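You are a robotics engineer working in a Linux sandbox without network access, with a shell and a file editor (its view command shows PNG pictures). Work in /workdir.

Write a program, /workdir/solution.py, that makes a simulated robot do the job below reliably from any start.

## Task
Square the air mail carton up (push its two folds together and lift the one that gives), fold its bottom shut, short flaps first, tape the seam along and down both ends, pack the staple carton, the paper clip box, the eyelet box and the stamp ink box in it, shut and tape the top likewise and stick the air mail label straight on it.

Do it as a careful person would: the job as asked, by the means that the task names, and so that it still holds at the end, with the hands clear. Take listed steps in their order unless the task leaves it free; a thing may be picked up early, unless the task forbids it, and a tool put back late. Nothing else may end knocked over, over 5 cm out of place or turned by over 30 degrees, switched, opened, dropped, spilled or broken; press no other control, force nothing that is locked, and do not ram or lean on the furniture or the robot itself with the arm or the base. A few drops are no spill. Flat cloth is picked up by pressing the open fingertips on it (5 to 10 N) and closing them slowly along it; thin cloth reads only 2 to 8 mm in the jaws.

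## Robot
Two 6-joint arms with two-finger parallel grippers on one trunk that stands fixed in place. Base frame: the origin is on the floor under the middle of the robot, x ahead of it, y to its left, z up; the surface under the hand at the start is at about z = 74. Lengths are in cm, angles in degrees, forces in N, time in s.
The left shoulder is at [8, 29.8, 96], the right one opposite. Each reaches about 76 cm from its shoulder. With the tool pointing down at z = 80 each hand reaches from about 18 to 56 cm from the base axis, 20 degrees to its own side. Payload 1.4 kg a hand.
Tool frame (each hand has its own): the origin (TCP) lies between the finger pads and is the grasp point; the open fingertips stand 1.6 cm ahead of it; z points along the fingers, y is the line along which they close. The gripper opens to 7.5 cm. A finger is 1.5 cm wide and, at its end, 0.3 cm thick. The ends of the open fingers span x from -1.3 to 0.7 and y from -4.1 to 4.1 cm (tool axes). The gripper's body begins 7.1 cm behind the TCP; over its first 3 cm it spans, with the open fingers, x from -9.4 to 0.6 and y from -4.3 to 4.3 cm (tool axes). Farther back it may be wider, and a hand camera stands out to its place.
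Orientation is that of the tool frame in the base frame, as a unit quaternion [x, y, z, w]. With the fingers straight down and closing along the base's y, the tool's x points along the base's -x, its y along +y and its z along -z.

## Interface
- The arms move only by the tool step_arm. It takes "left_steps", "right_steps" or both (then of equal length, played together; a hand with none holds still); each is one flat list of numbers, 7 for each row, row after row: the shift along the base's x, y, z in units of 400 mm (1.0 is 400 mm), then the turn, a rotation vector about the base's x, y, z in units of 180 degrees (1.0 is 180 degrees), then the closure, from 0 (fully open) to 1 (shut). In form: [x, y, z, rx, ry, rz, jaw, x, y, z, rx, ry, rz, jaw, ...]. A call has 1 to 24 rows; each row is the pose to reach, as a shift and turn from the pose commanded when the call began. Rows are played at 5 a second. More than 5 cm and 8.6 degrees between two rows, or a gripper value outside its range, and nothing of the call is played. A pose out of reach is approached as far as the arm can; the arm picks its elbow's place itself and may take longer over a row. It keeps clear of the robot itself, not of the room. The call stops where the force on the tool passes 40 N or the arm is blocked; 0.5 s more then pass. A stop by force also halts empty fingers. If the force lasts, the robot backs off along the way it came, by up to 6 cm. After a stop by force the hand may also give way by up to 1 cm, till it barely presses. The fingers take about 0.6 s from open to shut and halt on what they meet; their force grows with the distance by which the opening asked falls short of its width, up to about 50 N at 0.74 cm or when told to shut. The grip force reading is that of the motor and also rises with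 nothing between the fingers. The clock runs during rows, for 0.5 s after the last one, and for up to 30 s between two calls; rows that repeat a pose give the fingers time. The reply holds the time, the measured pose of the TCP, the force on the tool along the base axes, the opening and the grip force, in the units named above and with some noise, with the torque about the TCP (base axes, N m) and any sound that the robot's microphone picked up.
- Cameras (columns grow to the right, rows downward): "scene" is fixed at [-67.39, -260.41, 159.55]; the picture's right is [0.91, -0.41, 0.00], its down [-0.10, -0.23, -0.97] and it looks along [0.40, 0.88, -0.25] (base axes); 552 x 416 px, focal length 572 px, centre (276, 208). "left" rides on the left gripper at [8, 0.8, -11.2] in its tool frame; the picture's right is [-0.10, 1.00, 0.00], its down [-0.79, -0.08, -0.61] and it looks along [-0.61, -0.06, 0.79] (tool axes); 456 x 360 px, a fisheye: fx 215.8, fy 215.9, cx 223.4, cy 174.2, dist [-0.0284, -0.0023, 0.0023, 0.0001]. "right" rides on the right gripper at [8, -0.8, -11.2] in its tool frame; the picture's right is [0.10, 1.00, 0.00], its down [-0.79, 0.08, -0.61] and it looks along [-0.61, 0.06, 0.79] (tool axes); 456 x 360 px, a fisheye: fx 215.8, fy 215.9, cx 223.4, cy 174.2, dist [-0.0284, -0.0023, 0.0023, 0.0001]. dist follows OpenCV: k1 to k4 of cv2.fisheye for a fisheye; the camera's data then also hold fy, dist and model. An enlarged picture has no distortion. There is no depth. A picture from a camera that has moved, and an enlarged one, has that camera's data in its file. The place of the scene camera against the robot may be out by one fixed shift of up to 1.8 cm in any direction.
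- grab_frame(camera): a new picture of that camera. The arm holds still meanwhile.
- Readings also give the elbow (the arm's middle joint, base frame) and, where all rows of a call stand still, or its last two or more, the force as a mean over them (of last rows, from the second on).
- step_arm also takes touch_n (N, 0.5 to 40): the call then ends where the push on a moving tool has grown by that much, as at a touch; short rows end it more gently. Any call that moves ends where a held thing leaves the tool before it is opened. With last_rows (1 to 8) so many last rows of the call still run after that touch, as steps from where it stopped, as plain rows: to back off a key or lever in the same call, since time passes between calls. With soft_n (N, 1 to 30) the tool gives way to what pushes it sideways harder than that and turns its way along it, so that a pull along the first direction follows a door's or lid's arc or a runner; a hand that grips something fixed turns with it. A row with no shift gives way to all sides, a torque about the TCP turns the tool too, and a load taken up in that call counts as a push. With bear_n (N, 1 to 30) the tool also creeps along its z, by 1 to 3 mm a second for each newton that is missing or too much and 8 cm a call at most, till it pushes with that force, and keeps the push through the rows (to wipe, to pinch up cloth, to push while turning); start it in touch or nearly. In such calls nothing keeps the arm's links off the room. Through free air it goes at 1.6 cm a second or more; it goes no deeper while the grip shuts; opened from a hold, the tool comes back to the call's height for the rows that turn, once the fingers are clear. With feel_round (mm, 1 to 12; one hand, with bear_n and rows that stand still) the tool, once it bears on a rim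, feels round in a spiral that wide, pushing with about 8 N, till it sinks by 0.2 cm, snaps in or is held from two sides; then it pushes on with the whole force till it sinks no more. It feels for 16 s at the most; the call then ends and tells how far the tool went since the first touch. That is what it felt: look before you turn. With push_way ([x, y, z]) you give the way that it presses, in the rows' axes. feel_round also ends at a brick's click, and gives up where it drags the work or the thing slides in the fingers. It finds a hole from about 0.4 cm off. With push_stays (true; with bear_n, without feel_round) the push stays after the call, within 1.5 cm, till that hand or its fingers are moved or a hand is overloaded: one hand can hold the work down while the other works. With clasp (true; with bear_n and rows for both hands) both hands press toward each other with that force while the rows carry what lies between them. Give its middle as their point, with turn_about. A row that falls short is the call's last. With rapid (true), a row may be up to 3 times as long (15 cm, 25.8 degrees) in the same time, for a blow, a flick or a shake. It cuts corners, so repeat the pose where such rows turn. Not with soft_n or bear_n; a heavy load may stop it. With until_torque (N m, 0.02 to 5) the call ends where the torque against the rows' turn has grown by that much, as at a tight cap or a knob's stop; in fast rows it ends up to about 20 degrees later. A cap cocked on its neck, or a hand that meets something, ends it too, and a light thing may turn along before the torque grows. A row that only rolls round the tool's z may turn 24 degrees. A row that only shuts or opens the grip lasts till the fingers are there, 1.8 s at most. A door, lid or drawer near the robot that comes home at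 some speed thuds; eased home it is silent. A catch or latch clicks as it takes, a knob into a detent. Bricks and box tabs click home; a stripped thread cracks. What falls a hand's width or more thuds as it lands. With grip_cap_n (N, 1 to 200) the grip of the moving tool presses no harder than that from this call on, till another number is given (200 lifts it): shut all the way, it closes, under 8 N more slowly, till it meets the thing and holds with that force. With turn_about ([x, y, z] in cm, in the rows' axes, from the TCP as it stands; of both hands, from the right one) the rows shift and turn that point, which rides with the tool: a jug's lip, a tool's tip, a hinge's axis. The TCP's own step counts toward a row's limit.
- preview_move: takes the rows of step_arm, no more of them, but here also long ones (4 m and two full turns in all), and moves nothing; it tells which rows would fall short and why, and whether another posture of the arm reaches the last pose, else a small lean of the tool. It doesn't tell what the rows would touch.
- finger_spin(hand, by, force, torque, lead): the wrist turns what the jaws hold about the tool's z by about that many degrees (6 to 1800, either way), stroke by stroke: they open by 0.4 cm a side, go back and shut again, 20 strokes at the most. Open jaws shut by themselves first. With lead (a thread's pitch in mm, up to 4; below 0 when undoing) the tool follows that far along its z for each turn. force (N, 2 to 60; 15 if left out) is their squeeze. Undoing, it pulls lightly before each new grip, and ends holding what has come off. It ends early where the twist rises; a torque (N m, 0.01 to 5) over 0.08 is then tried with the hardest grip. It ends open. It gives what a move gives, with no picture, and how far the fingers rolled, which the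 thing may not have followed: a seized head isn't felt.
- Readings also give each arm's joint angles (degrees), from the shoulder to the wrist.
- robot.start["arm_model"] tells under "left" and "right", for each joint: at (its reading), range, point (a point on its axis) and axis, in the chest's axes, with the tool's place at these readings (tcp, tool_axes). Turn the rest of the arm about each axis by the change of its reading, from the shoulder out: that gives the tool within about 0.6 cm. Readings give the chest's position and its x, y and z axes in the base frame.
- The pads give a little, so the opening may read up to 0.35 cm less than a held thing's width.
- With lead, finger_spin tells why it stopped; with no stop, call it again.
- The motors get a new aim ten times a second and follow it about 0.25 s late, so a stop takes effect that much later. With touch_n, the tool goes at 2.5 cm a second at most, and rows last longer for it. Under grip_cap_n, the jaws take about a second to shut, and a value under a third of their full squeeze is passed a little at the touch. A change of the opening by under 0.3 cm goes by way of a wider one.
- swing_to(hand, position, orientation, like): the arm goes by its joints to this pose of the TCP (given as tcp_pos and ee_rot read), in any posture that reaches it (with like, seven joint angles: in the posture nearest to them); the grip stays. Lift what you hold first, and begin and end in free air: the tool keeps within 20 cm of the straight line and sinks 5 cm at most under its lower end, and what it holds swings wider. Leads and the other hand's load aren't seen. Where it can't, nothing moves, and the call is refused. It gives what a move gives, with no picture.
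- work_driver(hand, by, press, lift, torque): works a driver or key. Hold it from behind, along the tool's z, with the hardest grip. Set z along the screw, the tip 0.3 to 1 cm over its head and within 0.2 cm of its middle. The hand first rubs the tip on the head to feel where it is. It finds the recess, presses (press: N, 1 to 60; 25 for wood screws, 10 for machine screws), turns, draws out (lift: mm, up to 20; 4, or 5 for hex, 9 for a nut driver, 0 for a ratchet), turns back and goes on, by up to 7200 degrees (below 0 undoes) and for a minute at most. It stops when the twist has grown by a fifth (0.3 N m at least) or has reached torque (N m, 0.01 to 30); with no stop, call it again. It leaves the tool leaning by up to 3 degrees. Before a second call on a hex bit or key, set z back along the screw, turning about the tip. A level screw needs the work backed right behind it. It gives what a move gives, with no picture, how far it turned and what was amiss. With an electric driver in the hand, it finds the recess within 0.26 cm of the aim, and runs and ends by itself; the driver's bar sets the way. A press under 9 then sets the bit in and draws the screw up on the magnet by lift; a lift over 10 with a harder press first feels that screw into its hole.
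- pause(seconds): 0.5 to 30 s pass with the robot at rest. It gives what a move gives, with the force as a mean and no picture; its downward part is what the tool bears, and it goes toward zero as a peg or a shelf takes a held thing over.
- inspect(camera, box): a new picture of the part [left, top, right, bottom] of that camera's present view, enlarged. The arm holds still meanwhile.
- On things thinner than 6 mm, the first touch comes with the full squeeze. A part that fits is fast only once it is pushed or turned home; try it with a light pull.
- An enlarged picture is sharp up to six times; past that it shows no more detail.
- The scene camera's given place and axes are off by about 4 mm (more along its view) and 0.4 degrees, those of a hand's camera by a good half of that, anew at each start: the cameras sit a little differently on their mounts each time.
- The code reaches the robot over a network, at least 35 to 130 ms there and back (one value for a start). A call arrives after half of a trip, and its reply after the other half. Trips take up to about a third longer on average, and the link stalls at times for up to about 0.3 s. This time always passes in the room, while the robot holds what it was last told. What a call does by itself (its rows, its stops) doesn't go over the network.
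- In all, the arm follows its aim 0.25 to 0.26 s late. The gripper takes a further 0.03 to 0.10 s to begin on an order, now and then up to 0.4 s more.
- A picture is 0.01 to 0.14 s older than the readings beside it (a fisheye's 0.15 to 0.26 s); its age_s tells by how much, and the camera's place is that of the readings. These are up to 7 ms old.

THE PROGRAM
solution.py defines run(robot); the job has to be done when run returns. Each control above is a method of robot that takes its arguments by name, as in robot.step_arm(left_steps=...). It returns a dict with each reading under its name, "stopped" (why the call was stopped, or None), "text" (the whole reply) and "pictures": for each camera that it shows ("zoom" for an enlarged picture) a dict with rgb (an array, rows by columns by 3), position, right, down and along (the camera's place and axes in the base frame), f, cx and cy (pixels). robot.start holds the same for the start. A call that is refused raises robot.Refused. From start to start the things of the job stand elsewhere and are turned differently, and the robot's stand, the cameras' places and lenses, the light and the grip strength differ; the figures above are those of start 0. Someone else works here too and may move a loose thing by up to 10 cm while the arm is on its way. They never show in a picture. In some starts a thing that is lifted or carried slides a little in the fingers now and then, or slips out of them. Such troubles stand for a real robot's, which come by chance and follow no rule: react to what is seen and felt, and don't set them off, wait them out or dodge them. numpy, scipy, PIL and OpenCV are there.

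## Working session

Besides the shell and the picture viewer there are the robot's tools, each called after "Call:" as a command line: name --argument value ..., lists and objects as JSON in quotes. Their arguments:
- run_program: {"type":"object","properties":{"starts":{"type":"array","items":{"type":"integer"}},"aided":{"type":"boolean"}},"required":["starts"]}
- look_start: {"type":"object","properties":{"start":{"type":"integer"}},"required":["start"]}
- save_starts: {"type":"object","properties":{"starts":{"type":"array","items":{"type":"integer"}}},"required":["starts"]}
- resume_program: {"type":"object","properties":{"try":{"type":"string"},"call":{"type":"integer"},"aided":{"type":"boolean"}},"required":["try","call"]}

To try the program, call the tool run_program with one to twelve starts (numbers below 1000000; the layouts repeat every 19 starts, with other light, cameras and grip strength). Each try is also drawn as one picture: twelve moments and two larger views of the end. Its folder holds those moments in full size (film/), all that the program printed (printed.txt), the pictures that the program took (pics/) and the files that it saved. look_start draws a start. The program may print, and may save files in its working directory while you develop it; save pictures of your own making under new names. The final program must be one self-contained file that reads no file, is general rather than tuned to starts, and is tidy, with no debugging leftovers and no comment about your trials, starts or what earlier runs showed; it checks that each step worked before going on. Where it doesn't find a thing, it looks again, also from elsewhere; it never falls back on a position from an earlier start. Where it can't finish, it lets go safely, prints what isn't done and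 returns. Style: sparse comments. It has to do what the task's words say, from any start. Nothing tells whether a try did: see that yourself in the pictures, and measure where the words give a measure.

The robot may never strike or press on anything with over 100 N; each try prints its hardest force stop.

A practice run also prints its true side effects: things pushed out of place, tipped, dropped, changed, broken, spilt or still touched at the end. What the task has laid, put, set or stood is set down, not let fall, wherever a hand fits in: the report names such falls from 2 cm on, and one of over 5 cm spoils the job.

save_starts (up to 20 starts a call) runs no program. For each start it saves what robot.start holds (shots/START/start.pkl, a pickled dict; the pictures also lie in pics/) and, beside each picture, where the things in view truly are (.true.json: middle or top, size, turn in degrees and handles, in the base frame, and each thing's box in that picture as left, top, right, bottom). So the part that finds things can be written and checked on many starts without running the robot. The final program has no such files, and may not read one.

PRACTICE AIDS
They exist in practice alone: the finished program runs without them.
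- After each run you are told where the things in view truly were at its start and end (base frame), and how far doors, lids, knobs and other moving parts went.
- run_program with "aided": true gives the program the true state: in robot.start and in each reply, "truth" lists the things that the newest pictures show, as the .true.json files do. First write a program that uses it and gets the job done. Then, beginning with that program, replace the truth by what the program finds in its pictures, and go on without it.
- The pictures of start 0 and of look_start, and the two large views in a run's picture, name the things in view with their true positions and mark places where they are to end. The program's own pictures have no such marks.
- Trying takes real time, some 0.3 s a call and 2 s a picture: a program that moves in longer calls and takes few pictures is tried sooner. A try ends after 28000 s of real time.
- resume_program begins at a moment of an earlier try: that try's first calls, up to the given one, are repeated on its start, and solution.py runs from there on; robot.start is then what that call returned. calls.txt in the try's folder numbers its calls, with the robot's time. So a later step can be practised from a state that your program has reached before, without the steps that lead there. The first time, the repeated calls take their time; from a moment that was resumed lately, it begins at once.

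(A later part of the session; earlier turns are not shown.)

```bash
cd /workdir; cat src/z_dev.py dev/dry.py dev/sv.py
```

```text
# ---------------------------------------------------------------- development aids
import os, pickle, time, json, sys, traceback
np.set_printoptions(precision=2, suppress=True, linewidth=200)
LOG = open("log.txt", "a", buffering=1)
START = int(os.getcwd().split("start")[-1].split("_")[0]) if "start" in os.getcwd() else -1
BENCH = [None]


def log(*a):
    print(*[round(float(x), 2) if isinstance(x, (float, np.floating)) else x for x in a], file=LOG)


def fmt(v, n=1):
    return "(" + " ".join("%.*f" % (n, x) for x in np.ravel(v)) + ")"


def caller():
    f = sys._getframe(2)
    while f.f_code.co_name in ("both", "go", "shift", "grip", "move", "_play", "call", "wait", "<lambda>", "<listcomp>", "spy_move", "travel", "_try_way", "<genexpr>", "<dictcomp>", "views", "view", "look_from", "seek", "hover"): f = f.f_back
    return "%s:%d" % (f.f_code.co_name, f.f_lineno - f.f_code.co_firstlineno)


class Spy:
    def __init__(self, robot):
        self.r, self.start, self.Refused, self.n, self.truth, self.fresh, self.t = robot, robot.start, robot.Refused, 0, {}, {}, 0
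        self.note(robot.start)

    def note(self, r):
        if r.get("truth"):
            self.fresh = {t["name"].replace("air mail carton ", ""): t for t in r["truth"]}
            self.truth.update(self.fresh)
        self.t = r.get("time_s", self.t)

    def __getattr__(self, name):
        f = getattr(self.r, name)

        def call(**k):
            self.n += 1
            r = f(**k)
            self.note(r)
            if r.get("stopped") and "as much as was asked" not in r["stopped"]:
                log("   [%d] STOP %s" % (self.n, str(r["stopped"])[:150]))
            for line in r["text"].split("\n"):
                if line and not line.startswith(("left_", "right_", "time_s", "chest", "left joints", "right joints", "taken", "stopped", "stops so far")) and "times; it has" not in line:
                    log("   [%d] %s" % (self.n, line[:200]))
            return r
        return call


def state(A, tag="", hands=HANDS):
    s = "[%d] %s" % (A.robot.n, tag)
    for h in hands:
        p = A.pose(h)
        e, r = p.p - A.want[h].p, rotvec(p.R @ A.want[h].R.T)
        s += " | %s %s e%s%s F%s w%.1f" % (h[0], fmt(A.tip(h)), fmt(e), " r" + fmt(r, 0) if np.abs(r).max() > 2.5 else "", fmt(A.force(h), 0), A.width(h))
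    log(s + "  " + angles(A))


def angles(A):
    skip = ("back wall", "right wall")
    return " ".join("%s=%.0f" % ("".join(w[0] for w in n.split()[:2]), t["now"]) for n, t in sorted(A.robot.fresh.items()) if abs(t.get("now", 0)) > 4 and n not in skip)


_move = Arms.move
def spy_move(self, left=None, right=None, **k):
    why = _move(self, left, right, **k)
    f = sys._getframe(1)
    state(self, ("~" if f.f_code.co_name == "_try_way" else "") + caller(), [h for h, p in zip(HANDS, (left, right)) if p is not None])
    if caller().split(":")[0] in SNAPS and SCENE[0] and os.path.exists("/workdir/dev/snap_%d" % START):
        snap(middle_of(BENCH[0].things["carton"]) + 5 * Z, SNAPS[caller().split(":")[0]], caller().split(":")[0])
    return why
Arms.move = spy_move


def true_pose(A, name, thing):
    T = A.robot.fresh
    if name == "carton":
        mine, seen = [], []
        names = [w + s for w in ("front", "left", "back", "right") for s in (" wall", " bottom flap", " top flap")]
        A_ = A.robot.truth
        if "left wall" not in A_: return None
        shape = [A_["left wall"]["now"]] + [A_.get(w + s, {}).get("now", 0) for s in (" bottom flap", " top flap") for w in ("front", "left", "back", "right")]
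        for n, b in zip(names, carton_boxes(shape)):
            if n in T and "centre" in T[n]: mine.append(b[:, 3]); seen.append(T[n]["centre"])
        if len(mine) < 4: return None
        mine, seen = np.array(mine), np.array(seen, float)
        R = Rotation.align_vectors(seen - seen.mean(0), mine - mine.mean(0))[0].as_matrix()
        return Pose(seen.mean(0) - R @ mine.mean(0), R), np.array(shape)
    t = T.get({"gun": "blue tape gun", "label": "air mail label"}.get(name, name))
    if not t: return None
    R = rot(Z, t["yaw"] + 90 * (name == "label"))
    if name in BOXES:
        if (R.T @ thing.pose.R)[0, 0] < 0: R = R @ rot(Z, 180)
        return Pose(vec(*t["centre"]) - thing.shape[2] / 2 * Z, R), thing.shape
    return Pose(vec(*t["centre"]) + (R @ vec(14.25, -5.3, 0) if name == "gun" else 0), R), thing.shape


FITS = []
_fit = Fit.__init__
def spy_fit(self, *a, **k):
    _fit(self, *a, **k); FITS.append(self); del FITS[:-8]
Fit.__init__ = spy_fit


def draw(v, things, reach=4, k=1.5):
    im = cv2.resize(v.rgb.astype(np.uint8)[:, :, ::-1], None, fx=k, fy=k, interpolation=cv2.INTER_CUBIC)
    for t in things:
        w, l, P, o = v.outline(t.colours, t.boxes(), 5)
        if not len(w): continue
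        for p, x in zip(v.pixels(P), v.edges(t.colours[w], P, o, reach)):
            cv2.circle(im, tuple(int(a) for a in ((p + .5) * k - .5) * 16), 14, (0, 255, 0) if abs(x) < 1.5 else (255, 0, 255) if np.isnan(x) else (0, 0, 255) if x > 99 else (0, 255, 255), -1, cv2.LINE_AA, 4)
    return im


def keep(tag, views, things):
    n = BENCH[0].arms.robot.n
    cv2.imwrite("v_%03d_%s.jpg" % (n, tag), np.hstack([draw(v, things) for v in views[-2:]]))
    pickle.dump(pack(dict(views=[dict(lens=dict(v.lens, rgb=cv2.imencode(".jpg", v.rgb, (1, 97))[1]), pose=v.pose, balls=v.balls, hand=v.hand, cast=BENCH[0].eyes.casts[v.hand]) for v in views],
                          things=[(t.pose, t.shape) for t in things], truth=BENCH[0].arms.robot.fresh)), open("v_%03d_%s.pkl" % (n, tag), "wb"))


def report(b, name, extra=""):
    t = b.things[name]; true = true_pose(b.arms, name, t)
    s = "[%d] SEE %s %s hd %.0f %s" % (b.arms.robot.n, name, fmt(t.pose.p), heading(t.pose.R[:, 0]), extra)
    if name == "carton": s += " shape" + fmt(t.shape, 0)
    if true:
        s += " ERR" + fmt(t.pose.p - true[0].p) + fmt(rotvec(t.pose.R @ true[0].R.T))
        if name == "carton": s += fmt(t.shape - true[1], 0)
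    log(s)


_see = Bench.see
def spy_see(self, name, views, *a, **k):
    FITS.clear(); before = self.things[name]
    ok = _see(self, name, views, *a, **k)
    report(self, name, "%s %s" % ("" if ok else "UNSURE", " ".join("%.2f/%d" % (f.share, f.count) for f in FITS)))
    if views: keep(name.split()[0], views, [self.things[name] if ok else FITS[0].thing])
    return ok
Bench.see = spy_see

_seek = Bench.seek
def spy_seek(self, name, *a, **k):
    FITS.clear()
    try:
        views = _seek(self, name, *a, **k)
    except Failed:
        log("SEEK FAILED", name, " ".join("%.2f/%d" % (f.share, f.count) for f in FITS)); raise
    report(self, name, "seek%d %s" % (len(views), " ".join("%.2f/%d" % (f.share, f.count) for f in FITS)))
    keep(name.split()[0], views, [self.things[name]])
    return views
Bench.seek = spy_seek


_view = Eyes.view
def spy_view(self, hand, held=NOTHING):
    v = _view(self, hand, held); b = BENCH[0]; A = self.arms
    if b and "carton" in b.things:
        pickle.dump(pack(dict(lens=dict(v.lens, rgb=cv2.imencode(".jpg", v.rgb, (1, 97))[1]), pose=v.pose, balls=v.balls, hand=hand, cast=self.casts[hand], truth=A.robot.fresh,
                              things=b.things, hands={h: A.pose(h) for h in HANDS}, held=len(held))), open("w_%03d_%s_%s.pkl" % (A.robot.n, caller().split(":")[0], hand[0]), "wb"))
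    return v
Eyes.view = spy_view


def true_gun(A, G0):
    from scipy.optimize import least_squares
    t = A.robot.fresh.get("blue tape gun")
    if not t or "handles" not in t: return None
    def G(x): return Pose(G0.p + x[:3], turn(x[3:]) @ G0.R)
    def res(x):
        g = G(x)
        return np.r_[g @ (-14.25, 5.3, 0) - t["centre"], g @ (-23.68, 3.66, 0) - t["handles"][0], .17 * (np.degrees(np.arccos(g.R[2, 2])) - t.get("tilt", 0)), .01 * x[3:]]
    return G(least_squares(res, np.zeros(6)).x)


_seat = seat_in_hand
def seat_in_hand(b, grip):
    FITS.clear(); new = _seat(b, grip); A = b.arms; lid = lid_of(b.things["carton"]); G0 = A.pose("right") @ grip.inv(); T = true_gun(A, G0)
    def rel(G): return fmt(lid.R.T @ (G.p - G0.p)) + fmt(lid.R.T @ rotvec(G.R @ G0.R.T))
    log("SEAT %.2f/%d" % (FITS[-1].share, FITS[-1].count), "seen", new and rel(A.pose("right") @ new.inv()), "true", T and rel(T))
    return new


_check = check_flaps
def check_flaps(b, pair):
    a = _check(b, pair); log("FLAPS", pair, fmt(a, 0)); return a


_inside = in_carton
def in_carton(b, name, views):
    ok = _inside(b, name, views); t = b.arms.robot.fresh.get(name)
    log("INSIDE", name, ok, t and (fmt(floor_of(b.things["carton"]).inv() @ t["centre"]), t["yaw"], t.get("tilt")), SLOTS[name][:2]); return ok


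SNAPS = {"roll": 45, "lay_label": 32, "put_in": 45, "hold_down": 45}


def snap(at, size=50, name="s"):
    A, c = BENCH[0].arms, SCENE[0]
    d = np.array(at) - c["position"]
    z = d @ c["along"]
    u, v, s = c["cx"] + c["f"] * (d @ c["right"]) / z, c["cy"] + c["f"] * (d @ c["down"]) / z, c["f"] * size / z / 2
    pic = A.robot.inspect(camera="scene", box=[int(max(u - s, 0)), int(max(v - .75 * s, 0)), int(min(u + s, 552)), int(min(v + .75 * s, 416))])["pictures"]["zoom"]
    cv2.imwrite("s_%03d_%s.png" % (A.robot.n, name), pic["rgb"][:, :, ::-1])


SCENE = [None]
KINDS = {"carton": CARTON, "gun": GUN, "label": LABEL, "poster": POSTER, **{n: small_box(n) for n in BOXES}}


def pack(o):
    if isinstance(o, Pose): return ("__pose__", o.p, o.R)
    if isinstance(o, Flaws): return ("__flaws__", o.hand, o.values)
    if isinstance(o, dict): return {k: ("__thing__", pack(v.pose), v.shape, k) if isinstance(v, Thing) else pack(v) for k, v in o.items()}
    if isinstance(o, (list, tuple)): return type(o)(pack(v) for v in o)
    return o


def unpack(o):
    if isinstance(o, tuple) and o and isinstance(o[0], str):
        if o[0] == "__pose__": return Pose(o[1], o[2])
        if o[0] == "__flaws__": return Flaws(o[1], o[2])
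        if o[0] == "__thing__": return (FLAT_CARTON if o[3] == "carton" and o[2][0] < 20 else KINDS[o[3]]).at(unpack(o[1]), o[2])
    if isinstance(o, dict): return {k: unpack(v) for k, v in o.items()}
    if isinstance(o, (list, tuple)): return type(o)(unpack(v) for v in o)
    return o


def checkpoint(b, k):
    skip = ("robot", "last", "arms", "room", "eyes")
    parts = [{n: v for n, v in vars(o).items() if n not in skip} for o in (b, b.arms, b.room, b.eyes)]
    pickle.dump(pack((parts, b.arms.robot.n, b.arms.robot.truth, SCENE[0], b.arms.robot.t)), open("cp_%d.pkl" % k, "wb"))
    log("CHECKPOINT", k, "call", b.arms.robot.n, "t=%.0f cpu=%.0f" % (b.arms.robot.t, time.process_time()))


def restore(spy, path):
    parts, spy.n, truth, SCENE[0], _ = unpack(pickle.load(open(path, "rb")))
    b = Bench.__new__(Bench); b.arms = Arms(spy); b.room = Room(b.arms); b.eyes = Eyes.__new__(Eyes); b.eyes.arms = b.arms
    for o, part in zip((b, b.arms, b.room, b.eyes), parts): vars(o).update(part)
    b.things = b.room.things; spy.truth = {**truth, **spy.truth}
    return b


def dev_run(robot, last=99, resume=None):
    """resume: {start: (run folder, step)}"""
    spy, first = Spy(robot), 0
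    if robot.start["time_s"] > 1:
        folder, first = resume[START]
        b = restore(spy, "/workdir/runs/%s/cp_%d.pkl" % (folder, first))
    else:
        b = Bench(spy); SCENE[0] = robot.start["pictures"]["scene"]
    BENCH[0] = b
    try:
        for k, (words, step) in list(enumerate(STEPS))[first:last + 1]:
            log("==== %d %s" % (k, words))
            step(b)
            if k == 0:
                log("near", b.near, "ends", b.left_end, b.right_end, "spot", b.spot)
                for n in b.things: report(b, n)
            if k in (5, 9, 10): snap(middle_of(b.things['carton']) + 2 * Z, 40, 'step%d' % k)
            checkpoint(b, k + 1)
        log("FINISHED")
    except Exception as e:
        log("FAILED", repr(e) if isinstance(e, Failed) else traceback.format_exc())
"""Geometry dry run: perfect arms, vision stubbed. Prints the tightest spots of each step.  dry.py last layouts..."""
import os,sys
os.makedirs('/tmp/dry_start%d'%os.getpid(),exist_ok=True); os.chdir('/tmp/dry_start%d'%os.getpid())
exec(open('/workdir/dev/sv.py').read()); exec(compile(open('/workdir/src/z_dev.py').read(),'z_dev','exec'))
from scipy.spatial.transform import Rotation as Ro
class Fake:
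    class Refused(Exception): pass
    def __init__(s,start): s.start=start; s.s=dict(start,text='',stopped=None); s.n=0; s.t=0
    def step_arm(s,**k):
        for h in HANDS:
            if h+'_steps' in k:
                r=np.array(k[h+'_steps']).reshape(-1,7); n=len(r); assert n<=24
                s.s[h+'_gripper_width']=7.5*(1-r[-1,6]) or HELD[h]
        s.t+=n/5+.6; s.n+=1
        return dict(s.s)
    def pause(s,seconds): s.t+=seconds; s.n+=1; return dict(s.s)
HELD={'left':4.0,'right':2.0}
worst={}
SNAPS.clear()
def dry_move(self,left=None,right=None,**k):
    who=caller().split(':')[0] if not os.environ.get('LINES') else caller()
    trav=sys._getframe(1).f_code.co_name=='_try_way'
    start=dict(self.want); why=_move(self,left,right,**k); b=BENCH[0]
    paths={h:[w[0] if isinstance(w,tuple) else w for w in (p if isinstance(p,list) else [p])] for h,p in zip(HANDS,(left,right)) if p is not None}
    if trav: paths={h:p[-1:] for h,p in paths.items()}
    obs={**b.room.fixed,**{n:t.boxes() for n,t in b.things.items() if n!='carton'},'robot':FIXTURES}
    def note(what,v,lim):
        if v<lim: worst[who,what]=min(worst.get((who,what),99),v)
    for i in range(max(map(len,paths.values()))):
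        now={h:paths[h][min(i,len(paths[h])-1)] if h in paths else self.want[h] for h in HANDS}
        balls={h:b.room.balls(h,now[h]) for h in HANDS}
        note('arms',apart(*balls.values()),1.5)
        for h in paths:
            if 'carton' in b.things and not who.startswith('put_in'): note(h[0]+'-armcarton',clear_of(balls[h][6:26],b.things['carton'].boxes()),.8)
            note(h[0]+'-margin',margin(h,now[h]),float(os.environ.get('M',10)))
            for n,o in obs.items():
                if who.split(':')[0] in ('take_up','let_go','put_in','draw_near','set_down','open_flat','slide_flat') and (n=='table' or n in b.things and np.linalg.norm(b.things[n].pose@((-21,3,0) if n=='gun' else (0,0,0))-now[h].p)<6 or who.startswith('draw') and n in BOXES): continue
                note(h[0]+'-'+n.split()[0],clear_of(balls[h][6:],np.array(o)),1.5)
    return why
Arms.move=dry_move
Arms.pose=lambda s,h: s.want[h] if hasattr(s,'want') else s.flaws[h].true(s.read(h))
Bench.see,Bench.seek=_see,_seek
class FakeFit:
    sure=True; share=1.0
def locate(thing,spread,views,*a):
    f=FakeFit(); f.thing=thing
    n=sum(len(v.outline(thing.colours,thing.boxes())[0]) for v in views)
    g=sys._getframe(1)
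    while g.f_code.co_name in ('see','seek','hover','<genexpr>'): g=g.f_back
    if n<(60 if len(thing.colours)==12 else 25): worst[g.f_code.co_name,'sees']=min(worst.get((g.f_code.co_name,'sees'),999),n)
    return f
def view(s,h,held=NOTHING):
    r=s.arms.robot; r.t+=.1; r.n+=1; r.pics=getattr(r,'pics',0)+1
    v=copy.copy([w for w in V if w.hand==h][0]); tool=s.arms.want[h]; v.pose=tool@s.mounts[h]
    v.balls=np.vstack([placed(tool,hand_balls(h,round(s.arms.opening[h],1))[6:]+(0,0,0,.6)),np.vstack([arm_balls(OTHER[h],s.arms.want[OTHER[h]],s.arms.opening[OTHER[h]]),held])+(0,0,0,1)])
    return v
Eyes.view=view
holds=lambda bench,hand,width: True
def seek_box(bench,name): pass
def check_flaps(bench,pair):
    bench.look_from(LOOKOUTS[0]); return flaps(bench,pair)
in_carton=lambda *a: True
seat_in_hand=lambda *a: None
_tp=taping_place
def taping_place(b):
    p=_tp(b); INFO.append('tape'+fmt((*p.p[:2],heading(p.R[:,0])),0)); return p
_lp=label_plan
def label_plan(b):
    r=_lp(b); (g,_,lid),sc=r; INFO.append('label skew %.0f pitch %.0f roll %d hd %.0f score %.1f'%(heading(g.R[:,2]),-np.degrees(np.arcsin(g.R[2,2])),np.sign(g.R[1,0]),heading(lid.R[:,0]),sc)); return r
INFO=[]
if os.path.exists('/workdir/dev/dry_patch.py'): exec(open('/workdir/dev/dry_patch.py').read())
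for k in map(int,sys.argv[2:]):
    A,E,V,d,F=load2(k); bot=Fake(d['start']); b=BENCH[0]=Bench(bot); worst.clear(); INFO.clear(); t0=time.process_time()
    for n,(p,s) in F.items(): b.things[n]=(FLAT_CARTON if n=='carton' else KINDS[n]).at(p)
    b.map_table(V[:8]); b.arms.want=dict(HOME); msg=''
    try:
        for words,step in STEPS[1:int(sys.argv[1])+1]: step(b)
    except Failed as e: msg='FAILED %s: %s @%s'%(words,e,[f.name for f in traceback.extract_tb(e.__traceback__)][2:])
    print(k,'near %d spot %.0f'%(b.near,b.spot[0]),'park',fmt((b.gun_park@ROLL)[:2],0),round(heading(b.gun_park.R[:,0])),'t=%.0f n=%d pics=%d cpu=%.0f'%(bot.t,bot.n,bot.pics,time.process_time()-t0),*INFO,msg)
    by={}
    if os.environ.get('FROM'): [worst.pop(k) for k in list(worst) if k[0].split(':')[0] in ('open_flat','slide_flat','fold_short','fold_long') and ('arm' in k[1] or 'feeder' in k[1])]
    for (who,what),v in worst.items(): by.setdefault(who,[]).append('%s %.1f'%(what,v))
    if by: print('    '+'; '.join(w+': '+', '.join(v) for w,v in by.items()),flush=True)
import sys,glob,pickle,time
for f in sorted(glob.glob('/workdir/src/[a-y]*.py')): exec(compile(open(f).read(),f,'exec'))
np.set_printoptions(precision=2,suppress=True,linewidth=220)
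def true_things(T):
    out={}
    t=T['inside']; y=t['yaw']
    R=np.column_stack([flat(y+180),Z,flat(y+90)])
    out['carton']=CARTON.at(Pose(vec(*t['top'][:2],74.38+7)+4.5*flat(y+90),R),[T['left wall']['now']]+[0]*8)
    t=T['blue tape gun']; R=rot(Z,t['yaw']); out['gun']=GUN.at(Pose(vec(*t['centre'])+R@vec(14.25,-5.3,0),R))
    t=T['air mail label']; out['label']=LABEL.at(Pose(t['centre'],rot(Z,t['yaw']+90)))
    for n in BOXES:
        if n in T: t=T[n]; out[n]=small_box(n).at(Pose((*t['centre'][:2],74),rot(Z,t['yaw'])))
    return out
class Bot:
    def __init__(s,start): s.start=start
def load(k):
    d=pickle.load(open(glob.glob('/workdir/runs/04[34]_start%d/survey.pkl'%(k+19))[0],'rb'))
    A=Arms(Bot(d['start'])); E=Eyes(A); views=[]
    for v in d['views']:
        pic=dict(v['pic']); pic['rgb']=cv2.imdecode(pic['rgb'],1); h=v['hand']
        w=View(pic,E.casts[h]); w.hand,w.tool,w.others,w.fingers=h,w.pose@E.mounts[h].inv(),v['others'],v['fingers']
        views.append(E.righted(w))
    return A,E,views,d
def draw(v,things,reach=4,k=2):
    im=cv2.resize(v.rgb.astype(np.uint8)[:,:,::-1],None,fx=k,fy=k,interpolation=cv2.INTER_CUBIC)
    for t in things:
        w,l,P,o=v.outline(t.colours,t.boxes(),4)
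        if not len(w): continue
        e=v.edges(t.colours[w],P,o,reach)
        for p,x in zip(v.pixels(P),e): cv2.circle(im,tuple(int(a) for a in ((p+.5)*k-.5)*16),16,(0,255,0) if abs(x)<1.2 else (255,0,255) if np.isnan(x) else (0,0,255) if x>99 else (0,255,255),-1,cv2.LINE_AA,4)
    return im
def sheet(ims,cols,name='/workdir/pics/m.png'):
    ims=list(ims); ims+=[ims[0]*0]*(-len(ims)%cols)
    cv2.imwrite(name,np.vstack([np.hstack(ims[i:i+cols]) for i in range(0,len(ims),cols)]))
def load2(k):
    A,E,V,d=load(k); th,fl=pickle.load(open('/workdir/dev/sv/sv%d.pkl'%k,'rb')); A.flaws={h:Flaws(h,fl[h]) for h in HANDS}
    return A,E,[E.righted(v) for v in V],d,{n:(Pose(p,R),s) for n,p,R,s in th}
PAL={"table":(120,80,40),"card":(90,150,200),"orange":(0,120,255),"yellow":(0,255,255),"green":(0,200,0),"purple":(200,0,150),"red":(0,0,255),"blue":(255,0,0),"white":(255,255,255),"black":(30,30,30)}
def classes(v):
    im=np.full(v.rgb.shape,128,np.uint8)
    for n,c in PAL.items(): im[v.masks[n]>0]=c
    return im
def crop(im,v,p,r=60,k=1):
    u=(v.pixels(np.array(p,float))*k).astype(int); im=np.pad(im,((2000,2000),(2000,2000),(0,0))) if False else cv2.copyMakeBorder(im,r*k,r*k,r*k,r*k,0)
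    u=np.clip(u,0,np.array(im.shape[1::-1])-2*r*k); return im[u[1]:u[1]+2*r*k,u[0]:u[0]+2*r*k]
def _unpack(o):
    if isinstance(o,tuple) and o and isinstance(o[0],str):
        if o[0]=="__pose__": return Pose(o[1],o[2])
        if o[0]=="__flaws__": return Flaws(o[1],o[2])
        if o[0]=="__thing__": return (FLAT_CARTON if o[3]=="carton" and o[2][0]<20 else {"carton":CARTON,"gun":GUN,"label":LABEL,"poster":POSTER,**{n:small_box(n) for n in BOXES}}[o[3]]).at(_unpack(o[1]),o[2])
    if isinstance(o,dict): return {k:_unpack(v) for k,v in o.items()}
    if isinstance(o,(list,tuple)): return type(o)(_unpack(v) for v in o)
    return o
def wfiles(run,pat='*'): return sorted(glob.glob('/workdir/runs/%s/w_%s.pkl'%(run,pat)))
def wload(f):
    d=_unpack(pickle.load(open(f,'rb'))); v=View(dict(d['lens'],rgb=cv2.imdecode(d['lens']['rgb'],1)),d['cast'],d['balls']); v.pose=d['pose']; v.hand=d['hand']; v.d=d; v.name=f.split('/')[-1][2:-4]; v.run=f.split('/')[-2]
    return v
def show(v,k=1,txt=None):
    im=cv2.resize(v.rgb[:,:,::-1],None,fx=k,fy=k,interpolation=cv2.INTER_CUBIC); cv2.putText(im,txt or v.run[4:]+' '+v.name,(2,12),0,.42,(0,255,255),1); return im
```

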